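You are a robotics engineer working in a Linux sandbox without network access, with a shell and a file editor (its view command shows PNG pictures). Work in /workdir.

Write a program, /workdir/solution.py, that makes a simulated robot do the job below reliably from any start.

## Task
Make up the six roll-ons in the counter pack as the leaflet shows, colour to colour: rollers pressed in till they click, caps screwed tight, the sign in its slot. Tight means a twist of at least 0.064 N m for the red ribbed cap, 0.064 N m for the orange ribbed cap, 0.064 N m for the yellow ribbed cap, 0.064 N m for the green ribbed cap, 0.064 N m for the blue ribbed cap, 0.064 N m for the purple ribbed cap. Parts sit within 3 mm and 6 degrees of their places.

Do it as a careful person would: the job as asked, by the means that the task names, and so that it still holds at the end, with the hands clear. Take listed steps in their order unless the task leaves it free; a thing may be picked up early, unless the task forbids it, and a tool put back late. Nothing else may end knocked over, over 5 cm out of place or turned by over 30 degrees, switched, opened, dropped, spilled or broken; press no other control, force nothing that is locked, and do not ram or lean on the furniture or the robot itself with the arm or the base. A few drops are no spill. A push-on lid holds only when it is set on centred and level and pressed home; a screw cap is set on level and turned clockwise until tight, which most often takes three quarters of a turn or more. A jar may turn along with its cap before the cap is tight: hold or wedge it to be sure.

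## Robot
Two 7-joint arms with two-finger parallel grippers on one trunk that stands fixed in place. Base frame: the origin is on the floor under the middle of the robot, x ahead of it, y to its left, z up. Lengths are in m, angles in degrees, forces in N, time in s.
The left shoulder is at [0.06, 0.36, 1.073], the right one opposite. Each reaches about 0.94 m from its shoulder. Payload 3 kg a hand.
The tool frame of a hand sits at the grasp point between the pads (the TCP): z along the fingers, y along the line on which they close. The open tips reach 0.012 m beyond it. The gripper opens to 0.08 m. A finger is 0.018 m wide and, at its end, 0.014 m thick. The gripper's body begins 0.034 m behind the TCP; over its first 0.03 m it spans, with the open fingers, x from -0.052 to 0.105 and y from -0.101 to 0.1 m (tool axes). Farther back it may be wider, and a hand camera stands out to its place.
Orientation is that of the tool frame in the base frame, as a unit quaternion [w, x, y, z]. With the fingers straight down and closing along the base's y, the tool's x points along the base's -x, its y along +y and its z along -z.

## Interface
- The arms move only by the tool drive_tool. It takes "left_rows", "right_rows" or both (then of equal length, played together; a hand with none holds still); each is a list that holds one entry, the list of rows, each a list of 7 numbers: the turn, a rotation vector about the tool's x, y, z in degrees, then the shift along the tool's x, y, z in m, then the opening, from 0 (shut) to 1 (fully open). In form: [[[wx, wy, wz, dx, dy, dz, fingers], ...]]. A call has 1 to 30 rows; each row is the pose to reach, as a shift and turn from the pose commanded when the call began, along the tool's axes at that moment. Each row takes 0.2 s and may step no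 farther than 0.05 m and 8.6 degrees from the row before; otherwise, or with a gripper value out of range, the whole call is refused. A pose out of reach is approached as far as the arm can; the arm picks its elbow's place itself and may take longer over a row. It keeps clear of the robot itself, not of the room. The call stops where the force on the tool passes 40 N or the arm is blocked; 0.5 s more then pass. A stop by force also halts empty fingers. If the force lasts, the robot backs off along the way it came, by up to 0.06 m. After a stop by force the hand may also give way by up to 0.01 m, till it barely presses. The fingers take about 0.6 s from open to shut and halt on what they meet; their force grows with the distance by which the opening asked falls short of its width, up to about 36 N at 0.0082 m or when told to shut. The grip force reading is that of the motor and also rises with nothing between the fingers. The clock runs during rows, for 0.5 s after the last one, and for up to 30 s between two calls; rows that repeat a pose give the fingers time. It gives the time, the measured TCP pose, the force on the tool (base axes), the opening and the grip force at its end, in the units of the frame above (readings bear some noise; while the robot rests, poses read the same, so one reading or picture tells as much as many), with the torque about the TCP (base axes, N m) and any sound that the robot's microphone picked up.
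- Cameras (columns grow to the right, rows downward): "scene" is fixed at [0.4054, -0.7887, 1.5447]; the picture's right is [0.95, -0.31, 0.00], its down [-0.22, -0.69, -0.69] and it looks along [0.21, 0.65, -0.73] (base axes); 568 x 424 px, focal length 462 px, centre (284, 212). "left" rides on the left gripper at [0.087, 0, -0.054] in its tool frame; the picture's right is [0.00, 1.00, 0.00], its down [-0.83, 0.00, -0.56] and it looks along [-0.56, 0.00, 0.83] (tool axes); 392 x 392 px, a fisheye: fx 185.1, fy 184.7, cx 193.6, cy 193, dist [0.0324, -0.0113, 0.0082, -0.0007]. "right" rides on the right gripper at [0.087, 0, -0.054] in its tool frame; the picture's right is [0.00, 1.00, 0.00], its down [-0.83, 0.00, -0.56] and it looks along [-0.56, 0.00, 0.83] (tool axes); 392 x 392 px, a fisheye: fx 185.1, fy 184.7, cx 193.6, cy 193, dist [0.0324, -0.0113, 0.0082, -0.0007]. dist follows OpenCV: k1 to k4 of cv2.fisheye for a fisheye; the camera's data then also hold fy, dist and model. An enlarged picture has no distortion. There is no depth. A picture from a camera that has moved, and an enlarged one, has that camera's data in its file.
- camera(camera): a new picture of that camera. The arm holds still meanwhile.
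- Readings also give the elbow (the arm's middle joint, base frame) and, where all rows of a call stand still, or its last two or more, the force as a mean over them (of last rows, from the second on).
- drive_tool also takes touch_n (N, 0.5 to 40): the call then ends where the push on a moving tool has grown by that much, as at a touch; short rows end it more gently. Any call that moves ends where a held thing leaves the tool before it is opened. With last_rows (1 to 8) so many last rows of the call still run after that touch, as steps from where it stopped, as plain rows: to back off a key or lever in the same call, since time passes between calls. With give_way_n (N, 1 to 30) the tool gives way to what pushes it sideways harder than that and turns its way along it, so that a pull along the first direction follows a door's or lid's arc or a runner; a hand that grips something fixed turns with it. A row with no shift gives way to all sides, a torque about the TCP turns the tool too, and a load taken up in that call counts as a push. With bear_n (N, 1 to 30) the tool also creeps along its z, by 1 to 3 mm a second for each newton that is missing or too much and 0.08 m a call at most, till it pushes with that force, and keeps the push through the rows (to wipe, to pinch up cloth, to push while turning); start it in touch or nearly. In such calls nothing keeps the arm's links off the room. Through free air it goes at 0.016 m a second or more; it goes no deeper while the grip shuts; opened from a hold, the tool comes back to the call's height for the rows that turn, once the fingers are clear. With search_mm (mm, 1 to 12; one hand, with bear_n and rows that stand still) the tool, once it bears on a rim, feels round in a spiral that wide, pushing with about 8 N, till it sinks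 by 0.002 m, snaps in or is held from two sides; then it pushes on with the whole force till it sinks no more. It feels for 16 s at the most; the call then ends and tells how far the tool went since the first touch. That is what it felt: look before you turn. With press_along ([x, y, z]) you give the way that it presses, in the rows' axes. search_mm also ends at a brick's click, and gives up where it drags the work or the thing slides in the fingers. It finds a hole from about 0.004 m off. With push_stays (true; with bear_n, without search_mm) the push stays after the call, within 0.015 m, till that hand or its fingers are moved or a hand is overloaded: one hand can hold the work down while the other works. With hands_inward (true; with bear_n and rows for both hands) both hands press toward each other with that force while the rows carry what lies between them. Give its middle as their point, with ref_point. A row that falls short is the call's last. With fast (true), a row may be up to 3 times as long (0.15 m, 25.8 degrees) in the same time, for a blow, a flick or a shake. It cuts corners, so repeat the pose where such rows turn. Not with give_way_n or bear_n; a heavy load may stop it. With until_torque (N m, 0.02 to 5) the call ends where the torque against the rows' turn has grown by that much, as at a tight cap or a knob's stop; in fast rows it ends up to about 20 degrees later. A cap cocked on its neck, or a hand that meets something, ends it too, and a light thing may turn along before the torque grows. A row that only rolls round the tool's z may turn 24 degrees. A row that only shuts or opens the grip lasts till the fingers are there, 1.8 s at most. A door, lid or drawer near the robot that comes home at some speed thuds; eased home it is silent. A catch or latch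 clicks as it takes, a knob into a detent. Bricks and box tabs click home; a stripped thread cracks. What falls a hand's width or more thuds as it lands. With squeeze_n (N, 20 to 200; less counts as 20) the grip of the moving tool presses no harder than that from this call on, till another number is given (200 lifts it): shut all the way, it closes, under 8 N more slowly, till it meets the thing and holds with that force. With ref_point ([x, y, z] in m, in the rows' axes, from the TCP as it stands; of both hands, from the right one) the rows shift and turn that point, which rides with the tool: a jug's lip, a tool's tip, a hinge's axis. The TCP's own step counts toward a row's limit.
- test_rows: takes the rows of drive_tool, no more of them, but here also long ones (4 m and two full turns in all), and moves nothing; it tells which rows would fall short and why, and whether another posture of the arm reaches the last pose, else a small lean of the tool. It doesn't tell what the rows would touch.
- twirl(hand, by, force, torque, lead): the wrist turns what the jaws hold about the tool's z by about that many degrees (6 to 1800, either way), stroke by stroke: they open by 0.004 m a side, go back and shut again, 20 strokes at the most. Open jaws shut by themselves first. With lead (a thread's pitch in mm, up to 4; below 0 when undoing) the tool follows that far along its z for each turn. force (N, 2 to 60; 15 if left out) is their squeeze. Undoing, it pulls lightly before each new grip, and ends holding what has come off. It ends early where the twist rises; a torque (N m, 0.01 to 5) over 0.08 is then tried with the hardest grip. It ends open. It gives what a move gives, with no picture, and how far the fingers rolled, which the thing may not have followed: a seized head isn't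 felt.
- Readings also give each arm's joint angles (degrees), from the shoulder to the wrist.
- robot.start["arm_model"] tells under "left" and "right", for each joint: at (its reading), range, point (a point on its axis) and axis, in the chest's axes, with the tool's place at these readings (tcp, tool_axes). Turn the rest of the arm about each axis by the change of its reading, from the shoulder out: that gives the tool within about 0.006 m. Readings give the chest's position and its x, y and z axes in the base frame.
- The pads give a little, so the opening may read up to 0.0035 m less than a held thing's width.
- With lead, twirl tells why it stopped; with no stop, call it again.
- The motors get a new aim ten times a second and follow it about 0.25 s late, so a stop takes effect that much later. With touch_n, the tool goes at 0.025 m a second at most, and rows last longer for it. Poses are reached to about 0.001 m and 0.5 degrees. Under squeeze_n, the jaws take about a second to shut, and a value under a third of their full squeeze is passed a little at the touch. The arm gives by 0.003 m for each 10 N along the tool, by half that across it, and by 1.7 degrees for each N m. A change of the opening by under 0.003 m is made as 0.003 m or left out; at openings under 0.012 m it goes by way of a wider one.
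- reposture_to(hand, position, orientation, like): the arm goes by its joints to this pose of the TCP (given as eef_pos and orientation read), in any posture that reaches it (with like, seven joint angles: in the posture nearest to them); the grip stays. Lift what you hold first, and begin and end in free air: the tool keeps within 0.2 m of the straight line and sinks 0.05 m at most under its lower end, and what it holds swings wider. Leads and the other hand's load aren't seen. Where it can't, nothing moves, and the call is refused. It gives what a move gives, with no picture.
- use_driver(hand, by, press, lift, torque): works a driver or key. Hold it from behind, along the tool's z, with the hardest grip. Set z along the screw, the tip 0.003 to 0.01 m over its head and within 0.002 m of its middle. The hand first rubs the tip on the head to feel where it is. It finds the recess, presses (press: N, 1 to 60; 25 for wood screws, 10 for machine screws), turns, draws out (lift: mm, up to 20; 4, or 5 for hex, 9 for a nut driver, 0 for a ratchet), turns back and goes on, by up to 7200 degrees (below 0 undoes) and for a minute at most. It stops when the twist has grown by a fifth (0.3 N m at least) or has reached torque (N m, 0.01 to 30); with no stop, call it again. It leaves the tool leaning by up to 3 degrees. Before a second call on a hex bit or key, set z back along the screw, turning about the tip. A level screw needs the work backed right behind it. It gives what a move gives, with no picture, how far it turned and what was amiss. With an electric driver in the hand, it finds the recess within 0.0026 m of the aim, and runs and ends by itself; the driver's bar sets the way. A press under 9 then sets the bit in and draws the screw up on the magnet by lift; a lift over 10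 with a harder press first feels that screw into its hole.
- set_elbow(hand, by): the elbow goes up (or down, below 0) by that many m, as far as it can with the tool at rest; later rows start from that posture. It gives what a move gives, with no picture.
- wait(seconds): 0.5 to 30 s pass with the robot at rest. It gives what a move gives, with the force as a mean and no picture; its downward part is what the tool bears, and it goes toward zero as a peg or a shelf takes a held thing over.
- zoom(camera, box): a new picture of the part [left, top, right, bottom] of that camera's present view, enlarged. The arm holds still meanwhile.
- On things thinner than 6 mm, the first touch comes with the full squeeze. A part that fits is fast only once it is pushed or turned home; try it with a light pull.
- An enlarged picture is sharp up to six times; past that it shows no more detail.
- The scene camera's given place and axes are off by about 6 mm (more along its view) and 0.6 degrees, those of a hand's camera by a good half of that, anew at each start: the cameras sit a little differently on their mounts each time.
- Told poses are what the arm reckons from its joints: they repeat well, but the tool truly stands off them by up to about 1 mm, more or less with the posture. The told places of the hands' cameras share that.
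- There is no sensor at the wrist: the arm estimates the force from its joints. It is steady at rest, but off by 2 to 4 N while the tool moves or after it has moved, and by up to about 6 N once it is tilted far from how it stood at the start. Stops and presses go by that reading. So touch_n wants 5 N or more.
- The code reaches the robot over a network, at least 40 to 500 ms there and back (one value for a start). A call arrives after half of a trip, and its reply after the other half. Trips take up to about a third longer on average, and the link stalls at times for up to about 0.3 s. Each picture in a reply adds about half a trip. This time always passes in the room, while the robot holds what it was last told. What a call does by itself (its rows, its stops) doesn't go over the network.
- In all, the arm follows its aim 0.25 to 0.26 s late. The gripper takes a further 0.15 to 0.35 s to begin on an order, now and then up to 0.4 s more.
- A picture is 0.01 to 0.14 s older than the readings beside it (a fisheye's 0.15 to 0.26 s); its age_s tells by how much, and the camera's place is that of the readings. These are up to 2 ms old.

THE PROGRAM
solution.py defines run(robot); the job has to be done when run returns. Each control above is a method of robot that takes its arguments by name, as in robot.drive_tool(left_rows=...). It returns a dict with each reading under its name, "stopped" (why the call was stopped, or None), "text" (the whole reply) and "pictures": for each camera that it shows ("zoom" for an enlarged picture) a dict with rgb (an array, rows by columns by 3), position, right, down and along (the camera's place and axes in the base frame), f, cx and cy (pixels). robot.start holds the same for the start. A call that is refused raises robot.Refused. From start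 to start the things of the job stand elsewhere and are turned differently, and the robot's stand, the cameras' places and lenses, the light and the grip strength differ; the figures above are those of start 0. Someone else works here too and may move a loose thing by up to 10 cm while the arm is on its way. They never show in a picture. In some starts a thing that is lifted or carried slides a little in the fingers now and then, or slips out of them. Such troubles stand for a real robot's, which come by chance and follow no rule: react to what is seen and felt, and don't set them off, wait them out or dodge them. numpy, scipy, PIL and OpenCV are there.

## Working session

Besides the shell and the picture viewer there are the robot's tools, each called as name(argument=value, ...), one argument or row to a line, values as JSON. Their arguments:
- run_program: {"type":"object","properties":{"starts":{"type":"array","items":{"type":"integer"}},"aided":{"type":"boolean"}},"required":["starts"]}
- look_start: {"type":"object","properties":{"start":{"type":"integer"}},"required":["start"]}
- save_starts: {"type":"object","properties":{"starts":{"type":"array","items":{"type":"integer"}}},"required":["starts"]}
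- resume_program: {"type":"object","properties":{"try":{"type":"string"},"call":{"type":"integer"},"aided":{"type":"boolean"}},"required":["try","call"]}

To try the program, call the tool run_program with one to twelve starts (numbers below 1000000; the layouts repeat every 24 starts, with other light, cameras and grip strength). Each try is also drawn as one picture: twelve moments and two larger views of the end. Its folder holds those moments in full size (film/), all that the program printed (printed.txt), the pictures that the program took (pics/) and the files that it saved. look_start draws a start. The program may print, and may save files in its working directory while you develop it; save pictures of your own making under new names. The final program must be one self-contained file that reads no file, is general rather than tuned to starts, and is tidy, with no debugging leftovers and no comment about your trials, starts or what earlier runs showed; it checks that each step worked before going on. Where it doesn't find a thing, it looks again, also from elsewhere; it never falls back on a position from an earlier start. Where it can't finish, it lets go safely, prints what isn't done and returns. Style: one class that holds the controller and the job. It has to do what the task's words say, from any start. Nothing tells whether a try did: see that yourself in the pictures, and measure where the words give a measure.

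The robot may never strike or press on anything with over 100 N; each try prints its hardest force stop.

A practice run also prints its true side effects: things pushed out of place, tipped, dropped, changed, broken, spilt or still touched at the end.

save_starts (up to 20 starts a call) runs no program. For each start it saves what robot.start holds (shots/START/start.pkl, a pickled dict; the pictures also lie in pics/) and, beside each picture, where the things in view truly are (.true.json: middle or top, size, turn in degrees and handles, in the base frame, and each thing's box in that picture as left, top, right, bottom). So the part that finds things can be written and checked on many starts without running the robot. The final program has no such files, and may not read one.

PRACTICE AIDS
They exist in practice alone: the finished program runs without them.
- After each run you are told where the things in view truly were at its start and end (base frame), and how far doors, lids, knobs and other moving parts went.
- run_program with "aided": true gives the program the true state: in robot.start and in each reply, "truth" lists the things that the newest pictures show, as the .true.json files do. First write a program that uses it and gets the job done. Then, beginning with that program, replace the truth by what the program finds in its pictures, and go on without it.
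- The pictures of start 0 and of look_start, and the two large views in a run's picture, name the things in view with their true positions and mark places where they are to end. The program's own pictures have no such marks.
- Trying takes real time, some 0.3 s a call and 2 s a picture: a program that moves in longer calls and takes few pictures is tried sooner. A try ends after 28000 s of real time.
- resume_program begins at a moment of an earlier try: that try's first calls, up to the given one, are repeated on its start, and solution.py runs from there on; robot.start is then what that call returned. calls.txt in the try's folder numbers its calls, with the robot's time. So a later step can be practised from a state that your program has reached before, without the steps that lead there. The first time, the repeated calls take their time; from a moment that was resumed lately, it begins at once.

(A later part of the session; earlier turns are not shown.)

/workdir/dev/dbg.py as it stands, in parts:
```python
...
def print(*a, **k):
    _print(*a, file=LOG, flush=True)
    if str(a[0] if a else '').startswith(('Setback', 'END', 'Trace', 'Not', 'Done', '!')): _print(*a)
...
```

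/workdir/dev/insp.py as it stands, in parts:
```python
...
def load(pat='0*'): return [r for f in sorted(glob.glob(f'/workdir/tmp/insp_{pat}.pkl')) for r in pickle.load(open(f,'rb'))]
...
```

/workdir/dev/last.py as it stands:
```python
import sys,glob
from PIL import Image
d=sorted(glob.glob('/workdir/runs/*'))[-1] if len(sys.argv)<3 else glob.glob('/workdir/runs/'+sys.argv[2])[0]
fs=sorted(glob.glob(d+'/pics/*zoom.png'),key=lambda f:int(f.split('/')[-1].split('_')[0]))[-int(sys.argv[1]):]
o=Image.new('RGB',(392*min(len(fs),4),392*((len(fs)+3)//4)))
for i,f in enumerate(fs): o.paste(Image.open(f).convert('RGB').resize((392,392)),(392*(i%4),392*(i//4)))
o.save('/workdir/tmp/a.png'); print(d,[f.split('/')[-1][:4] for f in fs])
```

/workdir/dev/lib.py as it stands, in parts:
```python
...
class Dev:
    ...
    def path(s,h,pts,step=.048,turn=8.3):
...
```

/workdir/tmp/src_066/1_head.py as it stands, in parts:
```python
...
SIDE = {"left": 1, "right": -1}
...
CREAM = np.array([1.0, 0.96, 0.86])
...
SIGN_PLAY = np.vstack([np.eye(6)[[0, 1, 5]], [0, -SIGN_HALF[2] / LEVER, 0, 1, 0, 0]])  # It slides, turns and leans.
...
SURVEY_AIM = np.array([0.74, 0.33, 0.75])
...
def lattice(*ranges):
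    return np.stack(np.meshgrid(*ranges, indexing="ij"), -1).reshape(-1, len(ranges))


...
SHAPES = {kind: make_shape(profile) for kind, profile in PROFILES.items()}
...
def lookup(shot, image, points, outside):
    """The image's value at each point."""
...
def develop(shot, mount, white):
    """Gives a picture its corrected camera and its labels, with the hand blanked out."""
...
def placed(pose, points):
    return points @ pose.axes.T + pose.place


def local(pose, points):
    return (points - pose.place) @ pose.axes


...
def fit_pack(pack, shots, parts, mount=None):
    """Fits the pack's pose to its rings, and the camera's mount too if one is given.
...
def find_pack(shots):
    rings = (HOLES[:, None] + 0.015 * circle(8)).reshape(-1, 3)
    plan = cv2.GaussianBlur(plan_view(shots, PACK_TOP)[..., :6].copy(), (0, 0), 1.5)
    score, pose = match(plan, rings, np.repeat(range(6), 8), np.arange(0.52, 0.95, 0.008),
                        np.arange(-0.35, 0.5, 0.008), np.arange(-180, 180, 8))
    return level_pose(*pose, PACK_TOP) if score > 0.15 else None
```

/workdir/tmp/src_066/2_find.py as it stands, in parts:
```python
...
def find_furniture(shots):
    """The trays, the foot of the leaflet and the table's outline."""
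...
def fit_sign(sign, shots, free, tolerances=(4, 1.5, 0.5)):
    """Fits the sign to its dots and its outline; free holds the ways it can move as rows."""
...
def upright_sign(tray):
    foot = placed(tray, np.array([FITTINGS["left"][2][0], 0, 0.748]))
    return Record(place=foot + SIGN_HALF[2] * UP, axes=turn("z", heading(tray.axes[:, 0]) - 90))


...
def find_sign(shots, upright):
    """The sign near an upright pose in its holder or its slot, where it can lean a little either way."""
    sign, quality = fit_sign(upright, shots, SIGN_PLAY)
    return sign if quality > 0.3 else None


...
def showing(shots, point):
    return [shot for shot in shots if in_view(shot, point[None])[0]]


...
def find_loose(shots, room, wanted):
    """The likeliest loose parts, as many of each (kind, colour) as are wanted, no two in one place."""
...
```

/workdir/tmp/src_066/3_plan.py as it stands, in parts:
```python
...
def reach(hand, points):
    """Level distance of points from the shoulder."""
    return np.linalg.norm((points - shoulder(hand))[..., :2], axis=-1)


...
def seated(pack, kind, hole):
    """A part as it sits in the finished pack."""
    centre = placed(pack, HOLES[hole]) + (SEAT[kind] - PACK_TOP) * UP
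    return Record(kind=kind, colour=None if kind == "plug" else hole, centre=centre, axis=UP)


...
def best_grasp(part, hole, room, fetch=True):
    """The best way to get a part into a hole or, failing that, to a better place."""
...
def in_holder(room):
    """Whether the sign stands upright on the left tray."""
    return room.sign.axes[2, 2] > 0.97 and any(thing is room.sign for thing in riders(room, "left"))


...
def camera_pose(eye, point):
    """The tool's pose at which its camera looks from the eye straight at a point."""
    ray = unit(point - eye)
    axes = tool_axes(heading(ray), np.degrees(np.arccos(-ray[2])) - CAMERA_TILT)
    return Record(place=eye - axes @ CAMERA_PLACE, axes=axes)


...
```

View /workdir/runs/066_start130/film.png

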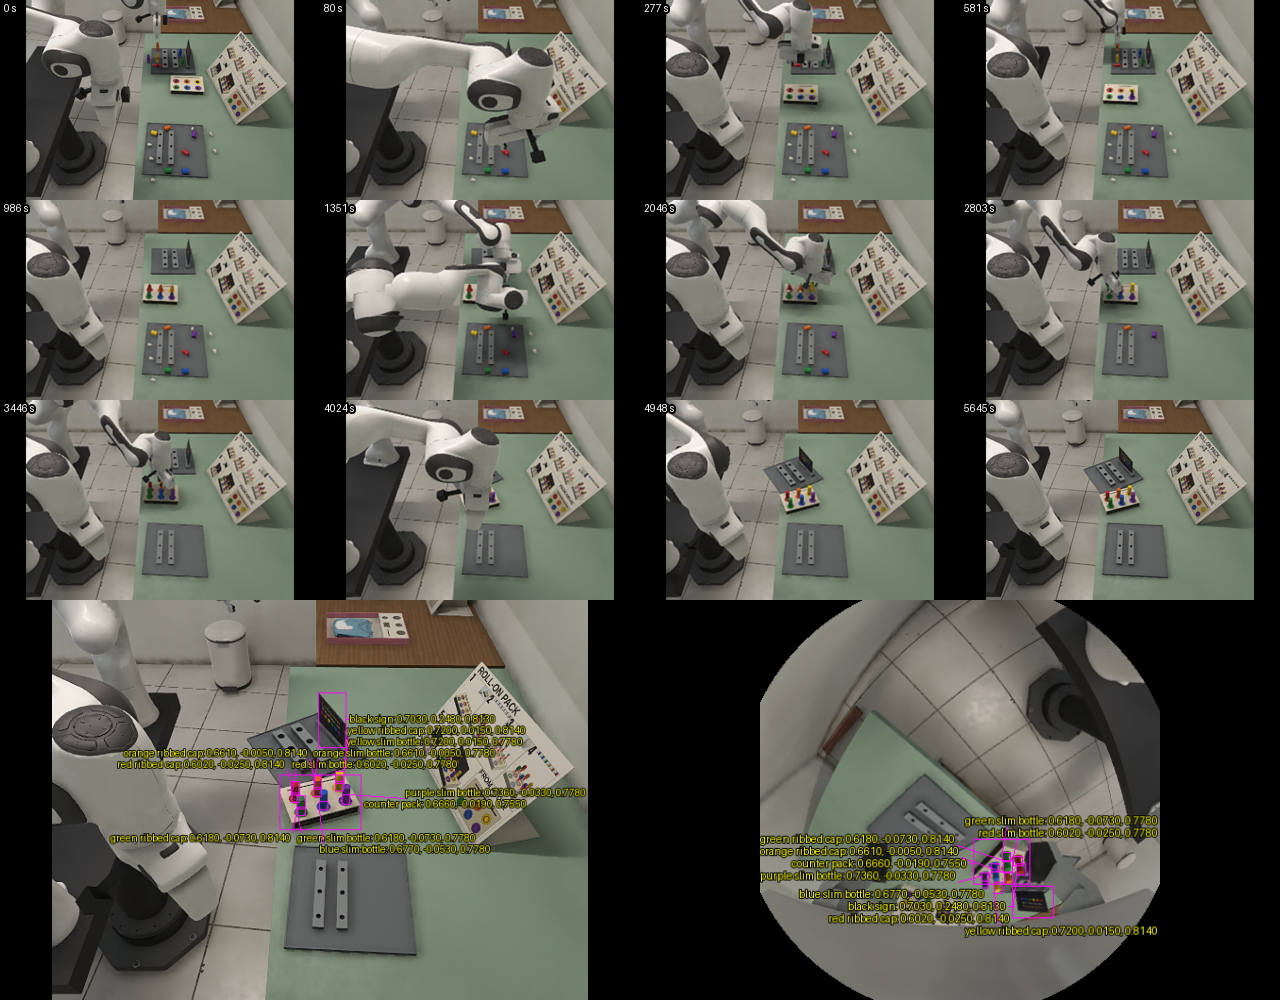

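View /workdir/runs/066_start135/film.png

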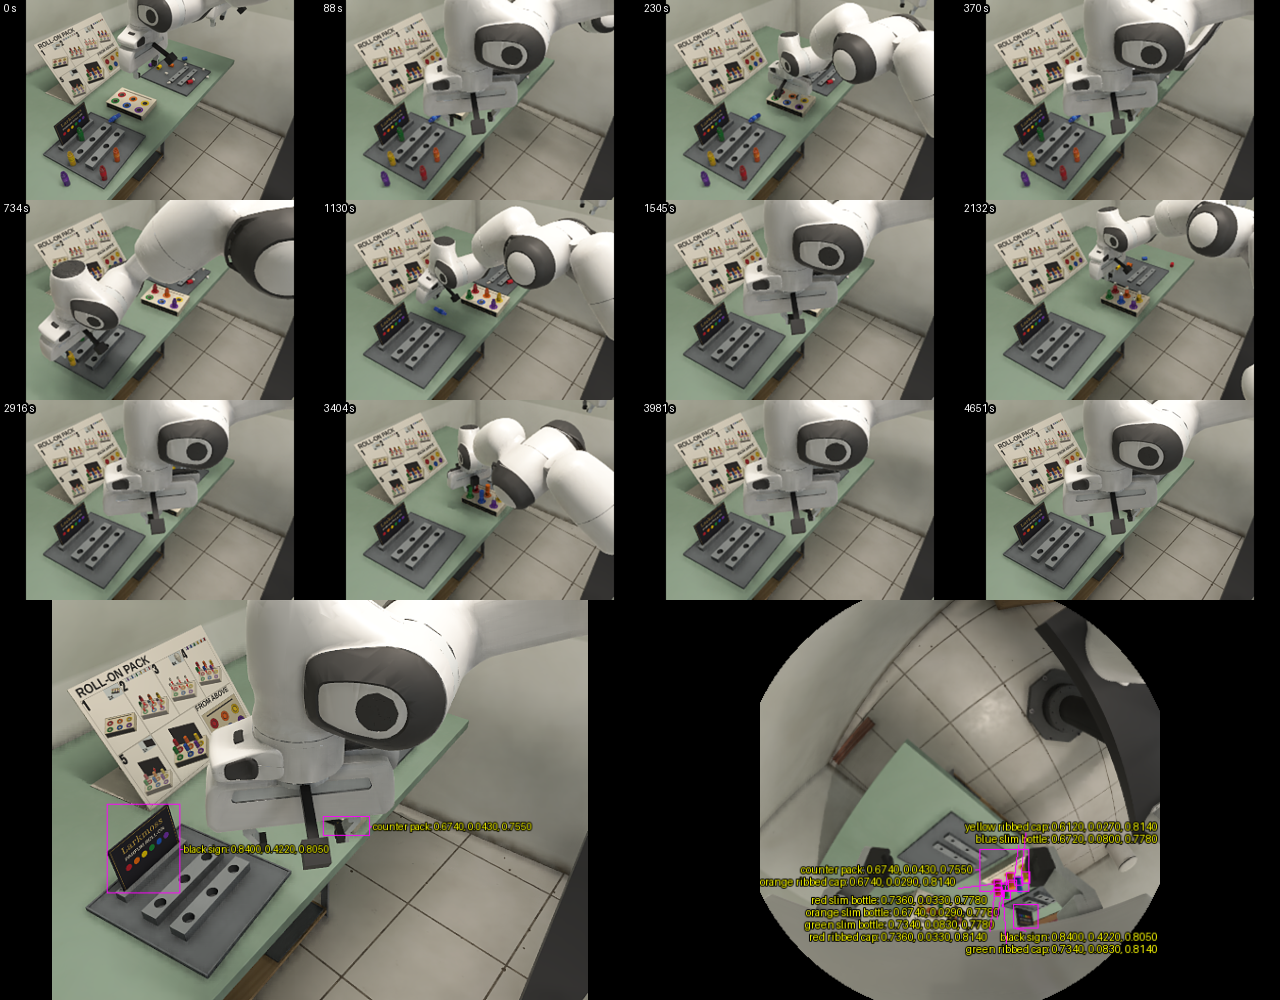

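```bash
cd /workdir; export OMP_NUM_THREADS=1 OPENBLAS_NUM_THREADS=1; python3 - <<'E'
import glob,json,numpy as np
np.set_printoptions(precision=3,suppress=True)
d='runs/066_start130'
L=[l.split() for l in open(d+'/calls.txt')]
T={int(l[0]):(float(l[1]),l[3]) for l in L if l[0].isdigit()}
fs=sorted(glob.glob(d+'/pics/*_zoom.json'),key=lambda f:int(f.split('/')[-1].split('_')[0]))
print(json.load(open(fs[-1])).keys())
# print compact call list from 3500 s to 4500
last=None;run=0
out=[]
for n,(t,k) in T.items():
    if 3650<t<4420:
        out.append(f"{n}:{t:.0f}{k[0]}")
print(' '.join(out))
print(len(fs), sum(1 for v in T.values() if v[1]=='zoom'))
print([f.split('/')[-1] for f in fs[:5]], [n for n,v in T.items() if v[1]=='zoom'][:5])
E
python3 dev/last.py 24 066_start135
```

```text
dict_keys(['position', 'right', 'down', 'along', 'f', 'cx', 'cy', 'age_s'])
1602:3655d 1603:3655z 1604:3656z 1605:3656z 1606:3657z 1607:3657z 1608:3658z 1609:3665d 1610:3669d 1611:3669z 1612:3669z 1613:3670z 1614:3670z 1615:3671z 1616:3671z 1617:3677d 1618:3677z 1619:3678z 1620:3678z 1621:3679z 1622:3679z 1623:3680z 1624:3683d 1625:3684r 1626:3688d 1627:3689z 1628:3689z 1629:3690z 1630:3690z 1631:3691z 1632:3691z 1633:3696d 1634:3697z 1635:3697z 1636:3698z 1637:3698z 1638:3699z 1639:3699z 1640:3706d 1641:3710d 1642:3710z 1643:3711z 1644:3711z 1645:3712z 1646:3712z 1647:3713z 1648:3718d 1649:3718z 1650:3719z 1651:3720z 1652:3720z 1653:3720z 1654:3721z 1655:3728d 1656:3734d 1657:3734z 1658:3741d 1659:3743d 1660:3743z 1661:3746d 1662:3747d 1663:3750d 1664:3756r 1665:3758d 1666:3762d 1667:3763z 1668:3763z 1669:3764z 1670:3764z 1671:3765z 1672:3765z 1673:3770d 1674:3770z 1675:3771z 1676:3771z 1677:3772z 1678:3772z 1679:3773z 1680:3780d 1681:3783d 1682:3784z 1683:3784z 1684:3785z 1685:3785z 1686:3786z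 1687:3786z 1688:3791d 1689:3792z 1690:3792z 1691:3793z 1692:3793z 1693:3794z 1694:3794z 1695:3797d 1696:3801d 1697:3802z 1698:3802z 1699:3803z 1700:3803z 1701:3804z 1702:3804z 1703:3809d 1704:3809z 1705:3810z 1706:3810z 1707:3811z 1708:3811z 1709:3812z 1710:3819d 1711:3822d 1712:3823z 1713:3823z 1714:3824z 1715:3824z 1716:3825z 1717:3825z 1718:3830d 1719:3831z 1720:3831z 1721:3832z 1722:3832z 1723:3833z 1724:3833z 1725:3840d 1726:3843r 1727:3849d 1728:3849z 1729:3856d 1730:3858d 1731:3859z 1732:3861d 1733:3862d 1734:3865d 1735:3868r 1736:3870d 1737:3874d 1738:3874z 1739:3875z 1740:3875z 1741:3876z 1742:3876z 1743:3877z 1744:3882d 1745:3882z 1746:3883z 1747:3883z 1748:3884z 1749:3884z 1750:3885z 1751:3892d 1752:3895d 1753:3896z 1754:3896z 1755:3897z 1756:3897z 1757:3898z 1758:3898z 1759:3903d 1760:3904z 1761:3904z 1762:3905z 1763:3905z 1764:3906z 1765:3906z 1766:3909d 1767:3913d 1768:3913z 1769:3914z 1770:3914z 1771:3915z 1772:3916z 1773:3916z 1774:3921d 1775:3921z 1776:3922z 1777:3922z 1778:3923z 1779:3923z 1780:3924z 1781:3931d 1782:3934d 1783:3935z 1784:3935z 1785:3936z 1786:3936z 1787:3937z 1788:3937z 1789:3942d 1790:3943z 1791:3943z 1792:3944z 1793:3944z 1794:3945z 1795:3945z 1796:3953d 1797:3958d 1798:3959z 1799:3966d 1800:3968d 1801:3968z 1802:3970d 1803:3972d 1804:3975d 1805:3978r 1806:3980d 1807:3983d 1808:3984z 1809:3984z 1810:3985z 1811:3985z 1812:3986z 1813:3986z 1814:3991d 1815:3992z 1816:3992z 1817:3993z 1818:3993z 1819:3994z 1820:3994z 1821:4001d 1822:4005d 1823:4005z 1824:4006z 1825:4006z 1826:4006z 1827:4007z 1828:4008z 1829:4012d 1830:4013z 1831:4013z 1832:4014z 1833:4014z 1834:4015z 1835:4015z 1836:4019d 1837:4023d 1838:4023z 1839:4024z 1840:4024z 1841:4025z 1842:4025z 1843:4026z 1844:4031d 1845:4031z 1846:4032z 1847:4032z 1848:4033z 1849:4033z 1850:4034z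 1851:4041d 1852:4044d 1853:4045z 1854:4045z 1855:4046z 1856:4046z 1857:4047z 1858:4047z 1859:4052d 1860:4053z 1861:4053z 1862:4054z 1863:4054z 1864:4055z 1865:4055z 1866:4062d 1867:4065r 1868:4072d 1869:4072z 1870:4079d 1871:4081d 1872:4081z 1873:4084d 1874:4085d 1875:4088d 1876:4091r 1877:4093d 1878:4096d 1879:4097z 1880:4097z 1881:4098z 1882:4098z 1883:4099z 1884:4099z 1885:4104d 1886:4105z 1887:4105z 1888:4106z 1889:4106z 1890:4107z 1891:4107z 1892:4114d 1893:4118d 1894:4118z 1895:4119z 1896:4119z 1897:4120z 1898:4120z 1899:4121z 1900:4126d 1901:4126z 1902:4126z 1903:4127z 1904:4128z 1905:4128z 1906:4129z 1907:4132d 1908:4136d 1909:4136z 1910:4137z 1911:4137z 1912:4138z 1913:4138z 1914:4139z 1915:4144d 1916:4144z 1917:4144z 1918:4145z 1919:4145z 1920:4146z 1921:4146z 1922:4153d 1923:4157d 1924:4157z 1925:4158z 1926:4158z 1927:4159z 1928:4159z 1929:4160z 1930:4165d 1931:4165z 1932:4166z 1933:4166z 1934:4167z 1935:4167z 1936:4168z 1937:4175d 1938:4182d 1939:4182z 1940:4189d 1941:4191d 1942:4191z 1943:4193d 1944:4194d 1945:4198d 1946:4200r 1947:4202d 1948:4206d 1949:4207z 1950:4207z 1951:4208z 1952:4208z 1953:4209z 1954:4209z 1955:4214d 1956:4214z 1957:4215z 1958:4215z 1959:4216z 1960:4216z 1961:4217z 1962:4224d 1963:4228d 1964:4228z 1965:4228z 1966:4229z 1967:4229z 1968:4230z 1969:4230z 1970:4235d 1971:4236z 1972:4236z 1973:4237z 1974:4237z 1975:4238z 1976:4238z 1977:4241d 1978:4245d 1979:4245z 1980:4246z 1981:4246z 1982:4247z 1983:4247z 1984:4248z 1985:4253d 1986:4253z 1987:4254z 1988:4254z 1989:4255z 1990:4255z 1991:4256z 1992:4263d 1993:4266d 1994:4266z 1995:4267z 1996:4267z 1997:4268z 1998:4268z 1999:4269z 2000:4274d 2001:4274z 2002:4275z 2003:4275z 2004:4276z 2005:4276z 2006:4277z 2007:4283d 2008:4286r 2009:4292d 2010:4292z 2011:4299d 2012:4301d 2013:4301z 2014:4303d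 2015:4305d 2016:4308d 2017:4311r 2018:4313d 2019:4316d 2020:4317z 2021:4317z 2022:4318z 2023:4318z 2024:4319z 2025:4320z 2026:4324d 2027:4325z 2028:4325z 2029:4326z 2030:4326z 2031:4327z 2032:4327z 2033:4334d 2034:4338d 2035:4338z 2036:4338z 2037:4339z 2038:4340z 2039:4340z 2040:4341z 2041:4346d 2042:4346z 2043:4347z 2044:4347z 2045:4348z 2046:4348z 2047:4349z 2048:4351d 2049:4355d 2050:4356z 2051:4356z 2052:4357z 2053:4357z 2054:4358z 2055:4358z 2056:4363d 2057:4363z 2058:4364z 2059:4364z 2060:4365z 2061:4365z 2062:4366z 2063:4373d 2064:4376d 2065:4377z 2066:4377z 2067:4378z 2068:4378z 2069:4379z 2070:4379z 2071:4385d 2072:4385z 2073:4385z 2074:4386z 2075:4386z 2076:4387z 2077:4387z 2078:4394d 2079:4400d 2080:4400z 2081:4408d 2082:4409d 2083:4410z 2084:4412d 2085:4413d 2086:4416d 2087:4419r
1191 1191
['008_zoom.json', '009_zoom.json', '010_zoom.json', '011_zoom.json', '012_zoom.json'] [6, 7, 8, 9, 10]
/workdir/runs/066_start135 ['2747', '2748', '2749', '2750', '2751', '2752', '2754', '2755', '2756', '2757', '2758', '2759', '2762', '2763', '2764', '2765', '2766', '2767', '2769', '2770', '2771', '2772', '2773', '2774']
```

View /workdir/tmp/a.png

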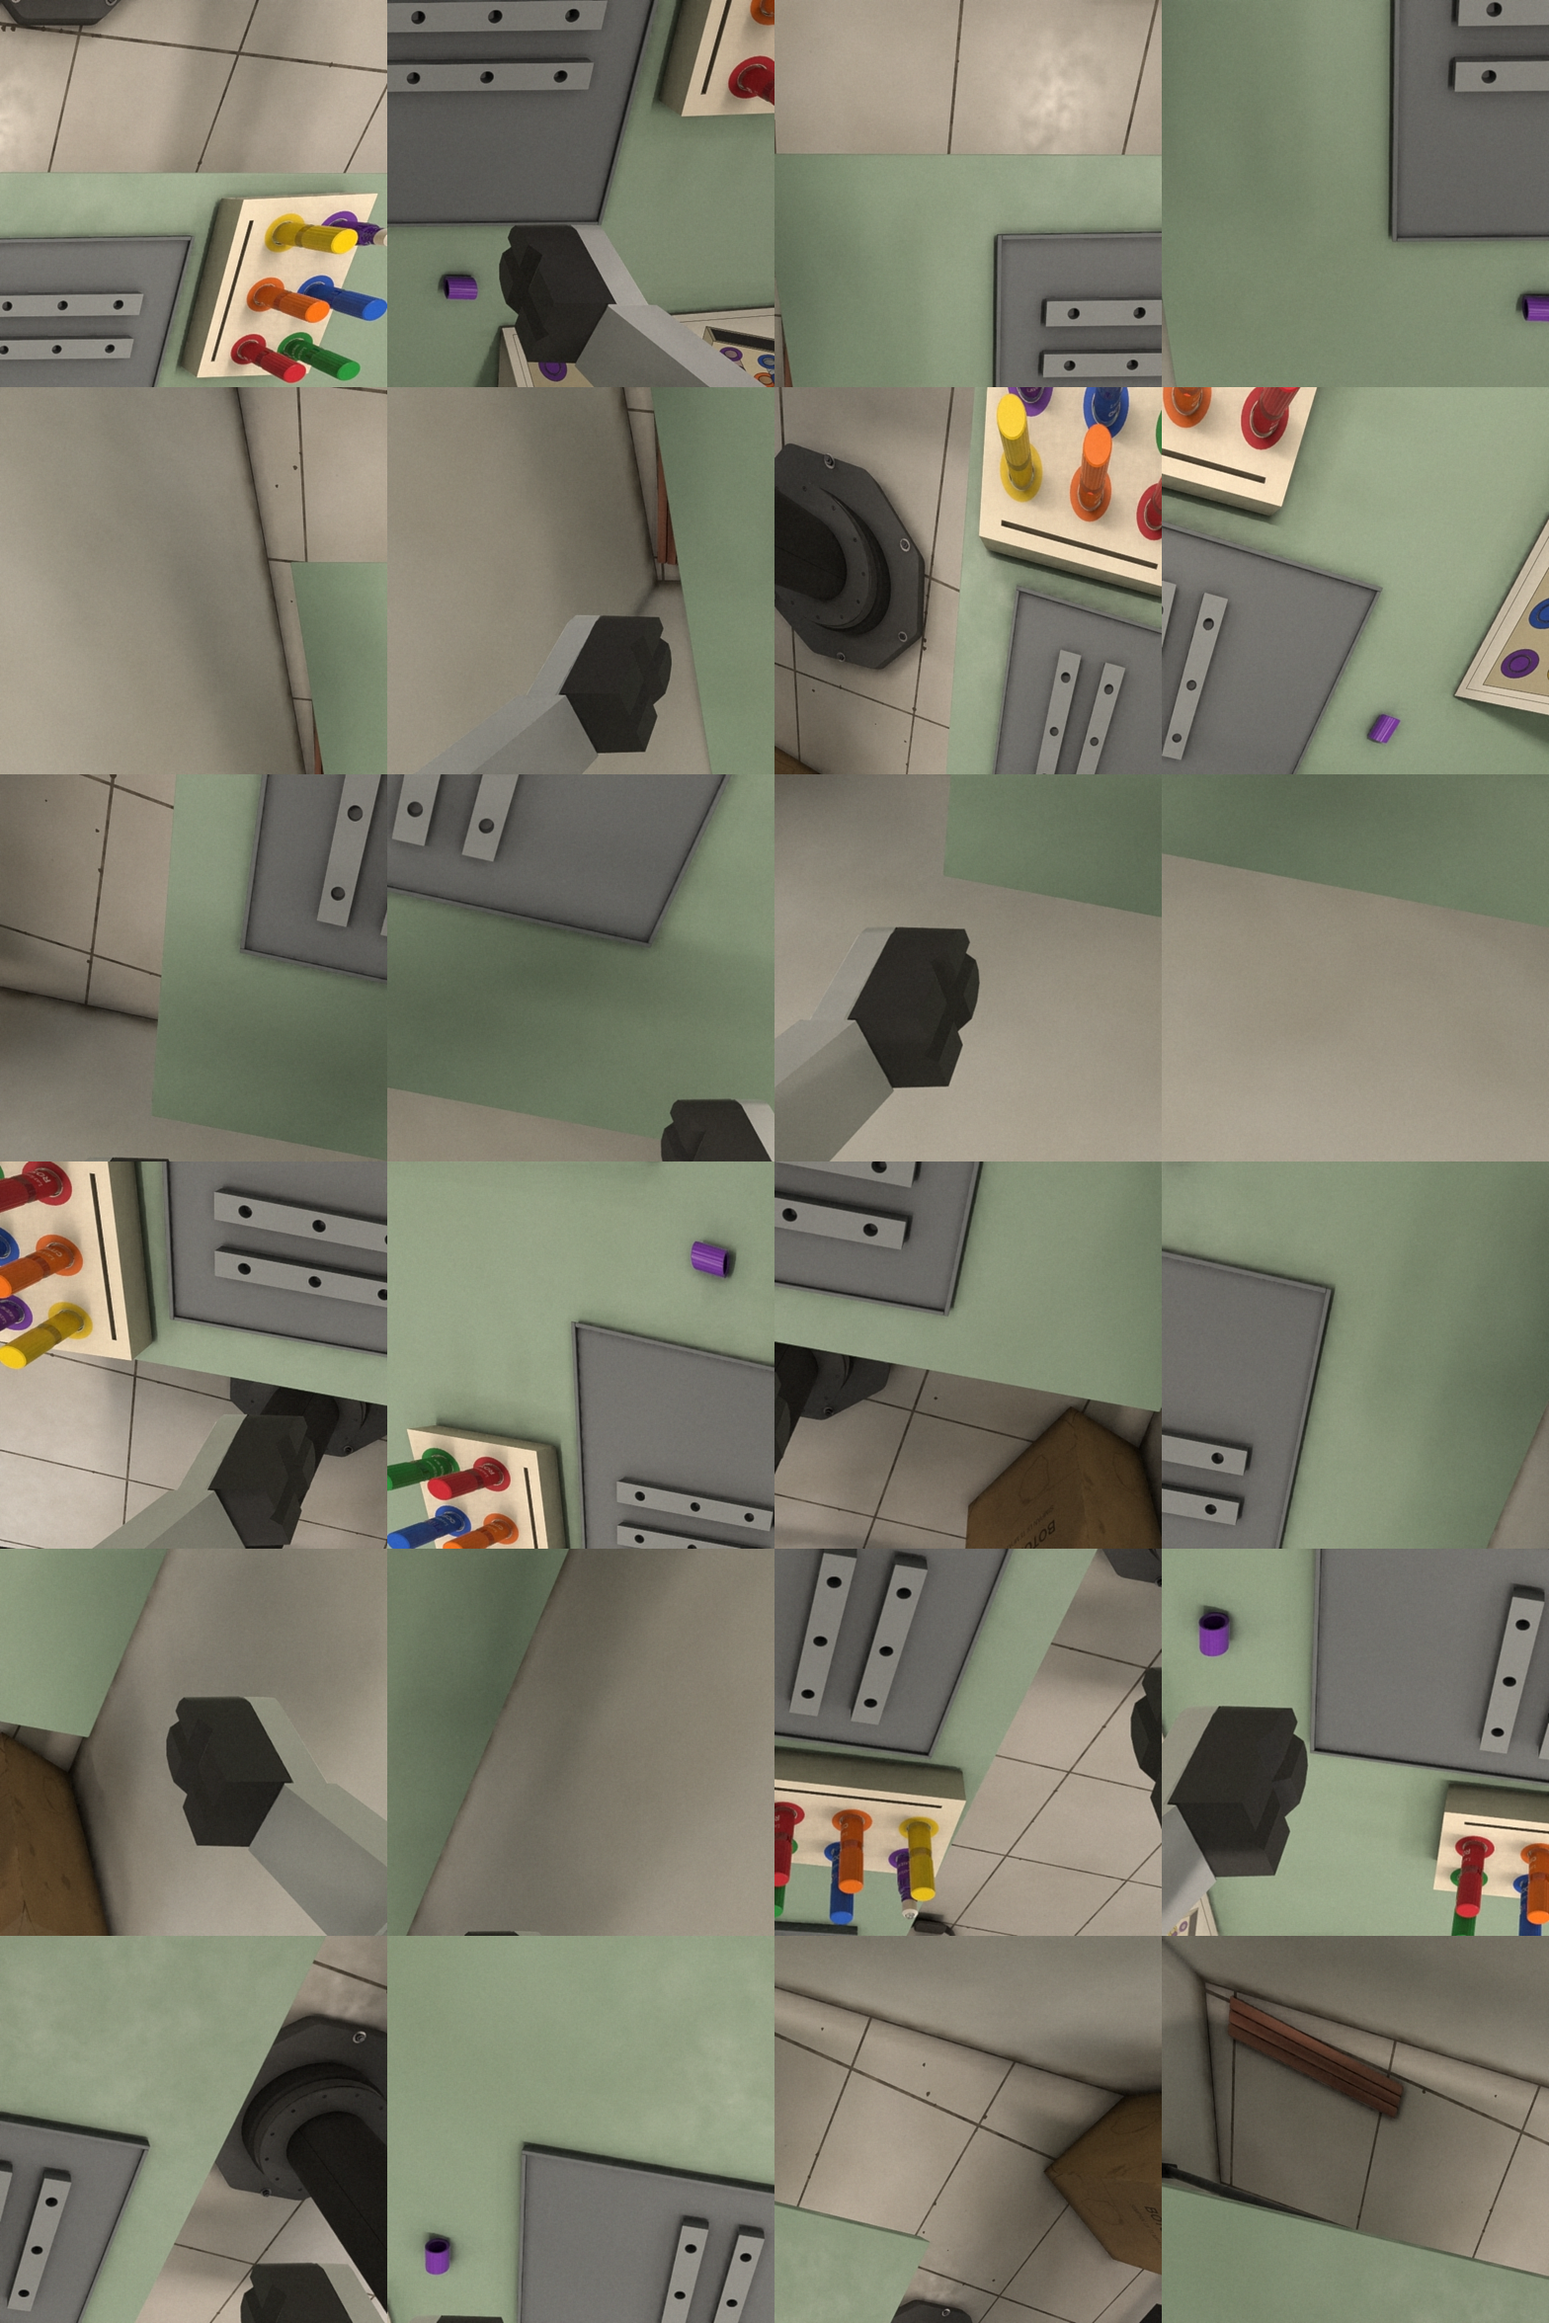

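```bash
cd /workdir; export OMP_NUM_THREADS=1 OPENBLAS_NUM_THREADS=1; cat > dev/plain.py <<'E'
"""offline: rebuild shots of a final (non-debug) run from its pictures"""
import sys; sys.path.insert(0,'/workdir/dev')
from off import *
import json
def listing(run):
    d=f'/workdir/runs/{run}'
    L=[l.split() for l in open(d+'/calls.txt')]; Z=[int(l[0]) for l in L if l[0].isdigit() and l[3]=='zoom']
    fs=sorted(glob.glob(d+'/pics/*_zoom.json'),key=lambda f:int(f.split('/')[-1].split('_')[0]))
    return dict(zip(Z,fs))
def load(f,hand,aim=None):
    d=json.load(open(f)); ax=Rotation.from_matrix(np.column_stack([d['right'],d['down'],d['along']])).as_matrix(); eye=np.array(d['position'])
    if aim is None: aim=eye+ax[:,2]*(eye[2]-.78)/-ax[2,2]
    tool=camera_pose(eye,aim)
    s=Record(hand=hand,rgb=cv2.imread(f[:-5]+'.png')[:,:,::-1].copy(),told_eye=eye,told_axes=ax,f=d['f'],centre=np.array([d['cx'],d['cy']]),tool=tool,scale=d['f']/((eye[2]-.75)/-ax[2,2]),width=.08)
    return s
def survey_shots(run,last):
    Z=listing(run); ids=[n for n in Z if n<=last][-48:]
    S=[load(Z[n],'left' if i<24 else 'right',SURVEY_AIM*[1,1 if i<24 else -1,1]) for i,n in enumerate(ids)]
    for s in S: develop(s,np.zeros(6),np.full(3,190.))
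    pack=find_pack(S); cal={}
    for hand in SIDE:
        own=[s for s in S if s.hand==hand]; near=showing(own,pack.place)
        blank=placed(pack,lattice([-0.031,0.031],[-0.04,-0.01,0.02],[0]))
        white=np.nanpercentile(np.vstack([lookup(s,s.rgb.astype(float),blank,np.nan) for s in near]),70,axis=0)/CREAM
        for s in own: develop(s,np.zeros(6),white)
        cal[hand]=white
    return S,pack,cal
def room_of(S,pack,done):
    room=find_furniture(S); room.done,room.failures,room.pack=done,[],pack
    for _ in range(2): room.pack=fit_pack(room.pack,showing(S,pack.place),[seated(room.pack,*e) for e in done])[0]
    up=upright_sign(room.trays['left']); room.sign=find_sign(showing(S,up.place),up); room.parts=[]
    return room
ALL=[(k,h) for k in SHAPES for h in range(6)]
E
cat > /tmp/t2.py <<'E'
exec(open('/workdir/dev/plain.py').read())
S,pack,cal=survey_shots('066_start135',9999)
room=room_of(S,pack,[e for e in ALL if e!=('cap',5)])
room.parts=find_loose(S,room,[('cap',5)])
print(room.pack.place,room.pack.yaw,room.leaflet.place,room.leaflet.yaw,room.front,room.sides,{k:(t.place,t.yaw) for k,t in room.trays.items()})
print(room.parts, local(room.leaflet,room.parts[0].centre), reach('right',room.parts[0].centre))
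print(best_grasp(room.parts[0],5,room))
pickle.dump(room,open('/workdir/tmp/room135.pkl','wb'))
E
python3 /tmp/t2.py & 
cat > /tmp/t3.py <<'E'
exec(open('/workdir/dev/plain.py').read())
Z=listing('066_start130'); ids=list(Z)
print([(n,np.round(json.load(open(Z[n]))['position'],2).tolist()) for n in ids if 1470<n<1610 and n-1 not in Z])
print(' '.join(f"{l.split()[0]}:{float(l.split()[1]):.0f}{l.split()[3][0]}" for l in open('/workdir/runs/066_start130/calls.txt') if l.split()[0].isdigit() and 1520<int(l.split()[0])<1604))
E
python3 /tmp/t3.py; wait; sed -n 1,75p src/3_plan.py; sed -n 136,266p src/3_plan.py
```

```text
[(1473, [0.84, -0.08, 0.96]), (1475, [0.82, -0.27, 0.92]), (1480, [0.83, -0.13, 0.84]), (1497, [0.78, -0.2, 0.86]), (1504, [0.6, -0.0, 0.94]), (1511, [0.6, -0.0, 0.89]), (1515, [0.6, -0.0, 0.94]), (1531, [0.75, 0.0, 0.88]), (1542, [0.75, 0.0, 0.88]), (1553, [0.75, 0.0, 0.87]), (1572, [0.75, 0.0, 0.87]), (1578, [0.65, 0.17, 0.96]), (1580, [0.65, 0.5, 0.96]), (1596, [0.54, 0.33, 1.16]), (1603, [0.7, 0.11, 1.14])]
1521:3464d 1522:3466d 1523:3468d 1524:3470d 1525:3473d 1526:3474d 1527:3481d 1528:3483d 1529:3484d 1530:3488d 1531:3488z 1532:3495d 1533:3496d 1534:3499d 1535:3501d 1536:3503d 1537:3504d 1538:3511d 1539:3513d 1540:3514d 1541:3518d 1542:3518z 1543:3525d 1544:3526d 1545:3529d 1546:3531d 1547:3533d 1548:3535d 1549:3541d 1550:3543d 1551:3545d 1552:3548d 1553:3548z 1554:3550d 1555:3551d 1556:3554d 1557:3556d 1558:3558d 1559:3559d 1560:3562d 1561:3563d 1562:3570d 1563:3571d 1564:3574d 1565:3576d 1566:3578d 1567:3580d 1568:3586d 1569:3588d 1570:3590d 1571:3592d 1572:3593z 1573:3594d 1574:3595d 1575:3596d 1576:3603d 1577:3607d 1578:3607z 1579:3613d 1580:3613z 1581:3616d 1582:3617d 1583:3620d 1584:3622d 1585:3624d 1586:3627d 1587:3629d 1588:3630d 1589:3633d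 1590:3636d 1591:3638d 1592:3639d 1593:3641d 1594:3643d 1595:3647d 1596:3647z 1597:3648z 1598:3648z 1599:3649z 1600:3649z 1601:3650z 1602:3655d 1603:3655z
[0.67 0.04 0.77] -177.0510825756224 [1.01 0.1  0.74] 6.333333333333332 0.562 [-0.5   0.77] {'left': (array([0.74, 0.41, 0.  ]), np.float64(5.999999999999999)), 'right': (array([ 0.76, -0.17,  0.  ]), np.float64(0.9999999999999989))}
[namespace(kind='cap', colour=5, centre=array([ 0.97, -0.16,  0.75]), axis=array([-0.07,  1.  ,  0.  ]), quality=np.float64(0.5401814442191749), vote=np.float64(0.25399021916226405))] [-0.07 -0.26  0.01] 0.9343655953974859
None


def shoulder(hand):
    return SHOULDER * [1, SIDE[hand], 1]


def reach(hand, points):
    """Level distance of points from the shoulder."""
    return np.linalg.norm((points - shoulder(hand))[..., :2], axis=-1)


def wrist(hand, pose):
    fingers = pose.axes[:, 2]
    back = pose.place - WRIST_BEHIND * fingers
    inward = shoulder(hand) - back
    return back + WRIST_ASIDE * unit(inward - (inward @ fingers) * fingers)


def heading(vector):
    return np.degrees(np.arctan2(vector[1], vector[0]))


def wrapped(degrees):
    return (degrees + 180) % 360 - 180


def easy_yaw(hand, pose):
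    """The tool's yaw at which the last joint stands in the middle of its range."""
    return heading(pose.place - shoulder(hand)) - 45 * SIDE[hand]


def attitude(hand, pose):
    """The tool's lean (a rotation vector) and its yaw, counted so that the wrist can turn from one to another."""
    (xx, xy, x), (yx, yy, y), (_, _, z) = pose.axes
    lean = np.array([y, -x, 0]) * np.arctan2(np.hypot(x, y), -z) / (np.hypot(x, y) + 1e-12)
    middle = easy_yaw(hand, pose)
    return lean, middle + wrapped(heading([yy - xx, -xy - yx]) - middle)


def ease(hand, pose):
    """How easily the arm takes a pose: 1 with room to spare, below 0 if it cannot."""
    spare = ARM_LENGTH - np.linalg.norm(wrist(hand, pose) - shoulder(hand))
    if spare < 0:
        return -1
    twist = abs(attitude(hand, pose)[1] - easy_yaw(hand, pose))
    return min(spare / 0.04, (WRIST_RANGE - twist) / 30, 1)


def shifted(pose, shift):
    return Record(place=pose.place + shift, axes=pose.axes)


def at_least(pose, height):
    return shifted(pose, max(height - pose.place[2], 0) * UP)


def box_skin(middle, half, step):
    points = lattice(*[np.linspace(-size, size, 2 + int(2 * size / step)) for size in half])
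    return middle + points[(abs(points) > np.array(half) - 1e-6).any(1)]


def seated(pack, kind, hole):
    """A part as it sits in the finished pack."""
    centre = placed(pack, HOLES[hole]) + (SEAT[kind] - PACK_TOP) * UP
    return Record(kind=kind, colour=None if kind == "plug" else hole, centre=centre, axis=UP)


def tray_skin(tray, hand):
    rims = [border(*(TRAY_HALF - inset), 4 * MM) + height * UP
            for inset, height in ((0, TRAY_RIM), (4 * MM, TRAY_RIM), (0, TRAY_FLOOR - 2 * MM))]
    fittings = [box_skin([x, 0, (top + TRAY_FLOOR) / 2], [half_x, half_y, (top - TRAY_FLOOR) / 2], 6 * MM)
                for x, half_x, half_y, top in FITTINGS[hand]]
    return placed(tray, np.vstack(rims + fittings))




def upright_pitch(held):
    """The tool's pitch at which a held part stands upright."""
    return np.degrees(np.arctan2(-held.axis[0], -held.axis[2]))


def carrying(held, axes, centre):
    """The tool's pose, with these axes, that brings a held part's middle to a place."""
    return Record(place=centre - axes @ held.centre, axes=axes)


def grasp_aims(part, ways):
    """(way, merit, axes, point between the pads) of the ways to take a part, whatever is around it.

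    "direct" holds it from above, ready to go in; "hand over" holds its lower end crosswise
    for the other hand to take; "fetch" is any hold that will move it to a better place.
    """
    lean, along = np.degrees(np.arccos(np.clip(part.axis[2], -1, 1))), heading(part.axis)
    if "direct" in ways and lean < 40:
        tilt = turn("z", along) @ turn("y", lean) @ turn("z", -along)
        for yaw, pitch in lattice(range(0, 360, 15), (0, -12, 12, -24, 24) if part.kind == "bottle" else [0]):
            for rise in GRIP_ABOVE[part.kind]:
                yield "direct", -abs(pitch) / 15, tilt @ tool_axes(along + yaw, pitch), part.centre + rise * part.axis
    if "hand over" in ways and 40 <= lean < 140:
        for roll in (0, -10, 10):
            point = part.centre - GRIP_BELOW[part.kind] * part.axis
            yield "hand over", -abs(roll) / 15, tool_axes(along, 90 - lean, roll), point
    if "fetch" in ways:
        middle = part.centre + (2 * MM if part.kind == "plug" else 0) * part.axis
        pitches = range(-50, 21, 10) if lean < 150 else (-50, -40, 20)  # What stands on its head is to be laid down.
        for yaw, pitch, roll in lattice(range(0, 360, 15), pitches, (0, -12, 12)):
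            axes = tool_axes(along + yaw, pitch, roll)
            skew = np.degrees(np.arcsin(min(abs(axes[:, 1] @ part.axis), 1)))
            merit = -abs(pitch) / 30 - abs(roll) / 15 - min(skew, 105 - skew) / 15
            if part.kind == "bottle" and skew < 70:
                for offset in (0, -16, 16) + (-22, -28, 27) * int(skew < 20):
                    yield "fetch", merit - skew / 15 - (offset / 20) ** 2, axes, middle + offset * MM * part.axis
            else:
                for aside in (0, -5, 5):
                    yield "fetch", merit - abs(aside) / 8, axes, middle + aside * MM * unit(axes[:, 0] * (1 - UP))


def discredit(point, axes, failures):
    """How much speaks against a grasp, given the poses of those that failed."""
    return sum(0.7 + 2.5 * np.exp(-(np.linalg.norm(pose.axes - axes) / 0.7) ** 2)
               for pose in failures if np.linalg.norm(pose.place - point) < 0.025)


def grasps(hand, part, room, ways):
    """The grasps of a part that the hand can make in these ways, best first."""
    if reach(hand, part.centre) > 0.91:
        return []
    points, own = obstacles(room, part), skin(part)[::2]
    points = points[np.linalg.norm(points - part.centre, axis=1) < 0.35]
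    aims = [(way, merit - discredit(point, axes, room.failures), ease(hand, Record(place=point, axes=axes)),
             axes, point) for way, merit, axes, point in grasp_aims(part, ways)]
    found = []
    for way, merit, comfort, axes, point in sorted(aims, key=lambda aim: -aim[1] - aim[2]):
        if comfort < 0.1 or (len(found) > 5 and merit + comfort < found[5].merit):
            continue
        span = 2 * abs((own - point) @ axes[:, 1]).max()
        for gap, rise in np.array([(6, 0), (3.5, 0), (3.5, 2.5), (3.5, 4.5)]) * MM:
            pose, width = Record(place=point, axes=axes), min(span + 2 * gap, FULL_OPENING)
            raised = max(2 * MM - headroom(room, pose, width), 0) + rise
            pose = shifted(pose, raised * UP)
            if local(pose, point)[2] > 9.6 * MM or clearance(hand, pose, width, own, hollow=True) < MM:
                continue
            room_left = min(clearance(hand, pose, width, points), 6 * MM)
            if room_left > 1.5 * MM:
                penalty = (6 * MM - room_left) / (1.5 * MM) + (gap < 6 * MM) / 2 + rise / (5 * MM)
                found.append(Record(hand=hand, way=way, part=part, pose=pose, width=width,
                                    held=in_hand(pose, part), merit=merit + comfort - penalty))
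                found.sort(key=lambda grasp: -grasp.merit)
            if room_left == 6 * MM or room_left < -4 * MM:
                break
    return found


def settings(hand, held, centre, pitch, room, points, width):
    """The poses, best first, from which the hand can set a held part at a place with this pitch."""
    found = []
    for yaw in range(0, 360, 10):
        pose = carrying(held, tool_axes(yaw, pitch), centre)
        merit = ease(hand, pose)
        if merit > 0.2 and headroom(room, pose, width) > MM:
            room_left = clearance(hand, pose, width, points)
            if room_left > 2 * MM:
                found.append((merit + min(room_left, 0.012) / 0.006, pose))
    return [pose for _, pose in sorted(found, key=lambda entry: -entry[0])]


def setting(hand, held, hole, room):
    """The hand's pose with a held part seated in a hole of the pack, or None if it cannot be."""
    goal, width = seated(room.pack, held.kind, hole), 2 * SHAPES[held.kind].radius + 8 * MM
    points = obstacles(altered(room, done=[entry for entry in room.done if entry[1] != hole]))
    return next(iter(settings(hand, held, goal.centre, upright_pitch(held), room, points, width)), None)


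def taken_over(part):
    """How a part sits in the hand that took it from the other."""
    centre = GRIP_ABOVE[part.kind][0] * UP
    return Record(kind=part.kind, colour=part.colour, centre=centre, axis=-UP)


def best_grasp(part, hole, room, fetch=True):
    """The best way to get a part into a hole or, failing that, to a better place."""
    options = []
    for hand in SIDE:
        found = grasps(hand, part, room, ["direct"])[:12]
        if setting(OTHER[hand], taken_over(part), hole, room):
            options += grasps(hand, part, room, ["hand over"])[:1]
        options += [next((grasp for grasp in found if setting(hand, grasp.held, hole, room)), None)]
    options = [grasp for grasp in options if grasp]
    if fetch and all(grasp.merit < -1.5 for grasp in options):
        options += [grasp for hand in SIDE for grasp in grasps(hand, part, room, ["fetch"])[:1]]
    return max(options, key=lambda grasp: grasp.merit - 2 * (grasp.way == "fetch"), default=None)


def sign_setting(held, pack, along, across, depth, slant):
    """The hand's pose with the sign's leading corner so deep in the slot.

    The sign is slanted in its plane about the point where its leading side passes the slot's mouth;
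    along counts toward that end of the slot.
    """
    tilt = turn("y", held.end * slant)
    pivot = SLOT + [held.end * (SIGN_HALF[0] + along), across, 0]
    middle = pivot + tilt @ [-held.end * SIGN_HALF[0], 0, SIGN_HALF[2] - depth]
    axes = pack.axes @ tilt @ held.axes.T
    return Record(place=placed(pack, middle) - axes @ held.place, axes=axes)
```

```bash
cd /workdir; export OMP_NUM_THREADS=1 OPENBLAS_NUM_THREADS=1; cat > /tmp/t3.py <<'E'
exec(open('/workdir/dev/plain.py').read())
Z=listing('066_start130')
ids=[1578,1580,1597,1599,1604,1606,1657,1660]
ims=[cv2.resize(cv2.imread(Z[n][:-5]+'.png'),(392,392)) for n in ids]
cv2.imwrite('/workdir/tmp/a.png',np.vstack([np.hstack(ims[:4]),np.hstack(ims[4:])]))
S,pack,cal=survey_shots('066_start130',1654)
room=room_of(S,pack,ALL)
print(room.pack.place,room.pack.yaw,room.front,{k:(t.place,t.yaw) for k,t in room.trays.items()})
print(room.sign, room.sign and in_holder(room))
up=upright_sign(room.trays['left']); print(fit_sign(up,showing(S,up.place),SIGN_PLAY)); print(fit_sign(up,showing(S,up.place),np.eye(6)))
pickle.dump(room,open('/workdir/tmp/room130.pkl','wb'))
E
python3 /tmp/t3.py &
cat > /tmp/t2.py <<'E'
exec(open('/workdir/dev/plain.py').read())
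Z=listing('066_start135'); ids=list(Z)
P={n:json.load(open(Z[n]))['position'] for n in ids}
ends=[ids[i] for i in range(47,len(ids)) if all(P[m][2]>1.12 for m in ids[i-47:i+1]) and P[ids[i-47]][1]>0.25 and P[ids[i-47]][0]<.6 and ids[i-47]-1 not in Z]
print(ends[:12])
for e in ends[:8]:
    S,pack,cal=survey_shots('066_start135',e); room=find_furniture(S); room.pack=pack; room.sign=None; room.failures=[]; room.done=[]
    print(e,[(p.centre*1e3,p.axis) for p in find_loose(S,room,[('cap',5)])],flush=True)
E
python3 /tmp/t2.py; wait
```

```text
[ 0.67 -0.02  0.77] 18.648229080685134 0.5640000000000001 {'left': (array([0.62, 0.2 , 0.  ]), np.float64(30.666666666666668)), 'right': (array([ 0.73, -0.3 ,  0.  ]), np.float64(-3.000000000000001))}
namespace(place=array([0.71, 0.25, 0.81]), axes=array([[ 0.52,  0.85, -0.06],
       [-0.85,  0.52, -0.04],
       [ 0.  ,  0.07,  1.  ]])) True
(namespace(place=array([0.71, 0.25, 0.81]), axes=array([[ 0.52,  0.85, -0.06],
       [-0.85,  0.52, -0.04],
       [ 0.  ,  0.07,  1.  ]])), np.float64(0.3072463768115942))
(namespace(place=array([0.71, 0.24, 0.81]), axes=array([[ 0.52,  0.85, -0.03],
       [-0.85,  0.51, -0.14],
       [-0.1 ,  0.1 ,  0.99]])), np.float64(0.5818505338078291))
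[63, 203, 489, 1688, 1750, 1814, 1876, 1940, 2002, 2066, 2128, 2192]
63 [(array([ 911.69, -164.09,  750.5 ]), array([0.24, 0.97, 0.  ]))]
203 [(array([701.32, 576.31, 784.25]), array([ 0.02, -0.01,  1.  ]))]
489 [(array([ 911.53, -163.73,  750.5 ]), array([ 0.22,  0.98, -0.  ]))]
1688 [(array([ 973.44, -163.2 ,  750.5 ]), array([-0.06,  1.  ,  0.  ]))]
1750 [(array([ 973.56, -162.96,  750.5 ]), array([-0.05,  1.  ,  0.  ]))]
1814 [(array([ 972.92, -163.66,  750.5 ]), array([-0.06,  1.  ,  0.  ]))]
1876 [(array([ 973.43, -163.36,  750.5 ]), array([-0.04,  1.  ,  0.  ]))]
1940 [(array([ 973.22, -162.99,  750.5 ]), array([-0.01,  1.  ,  0.  ]))]
```

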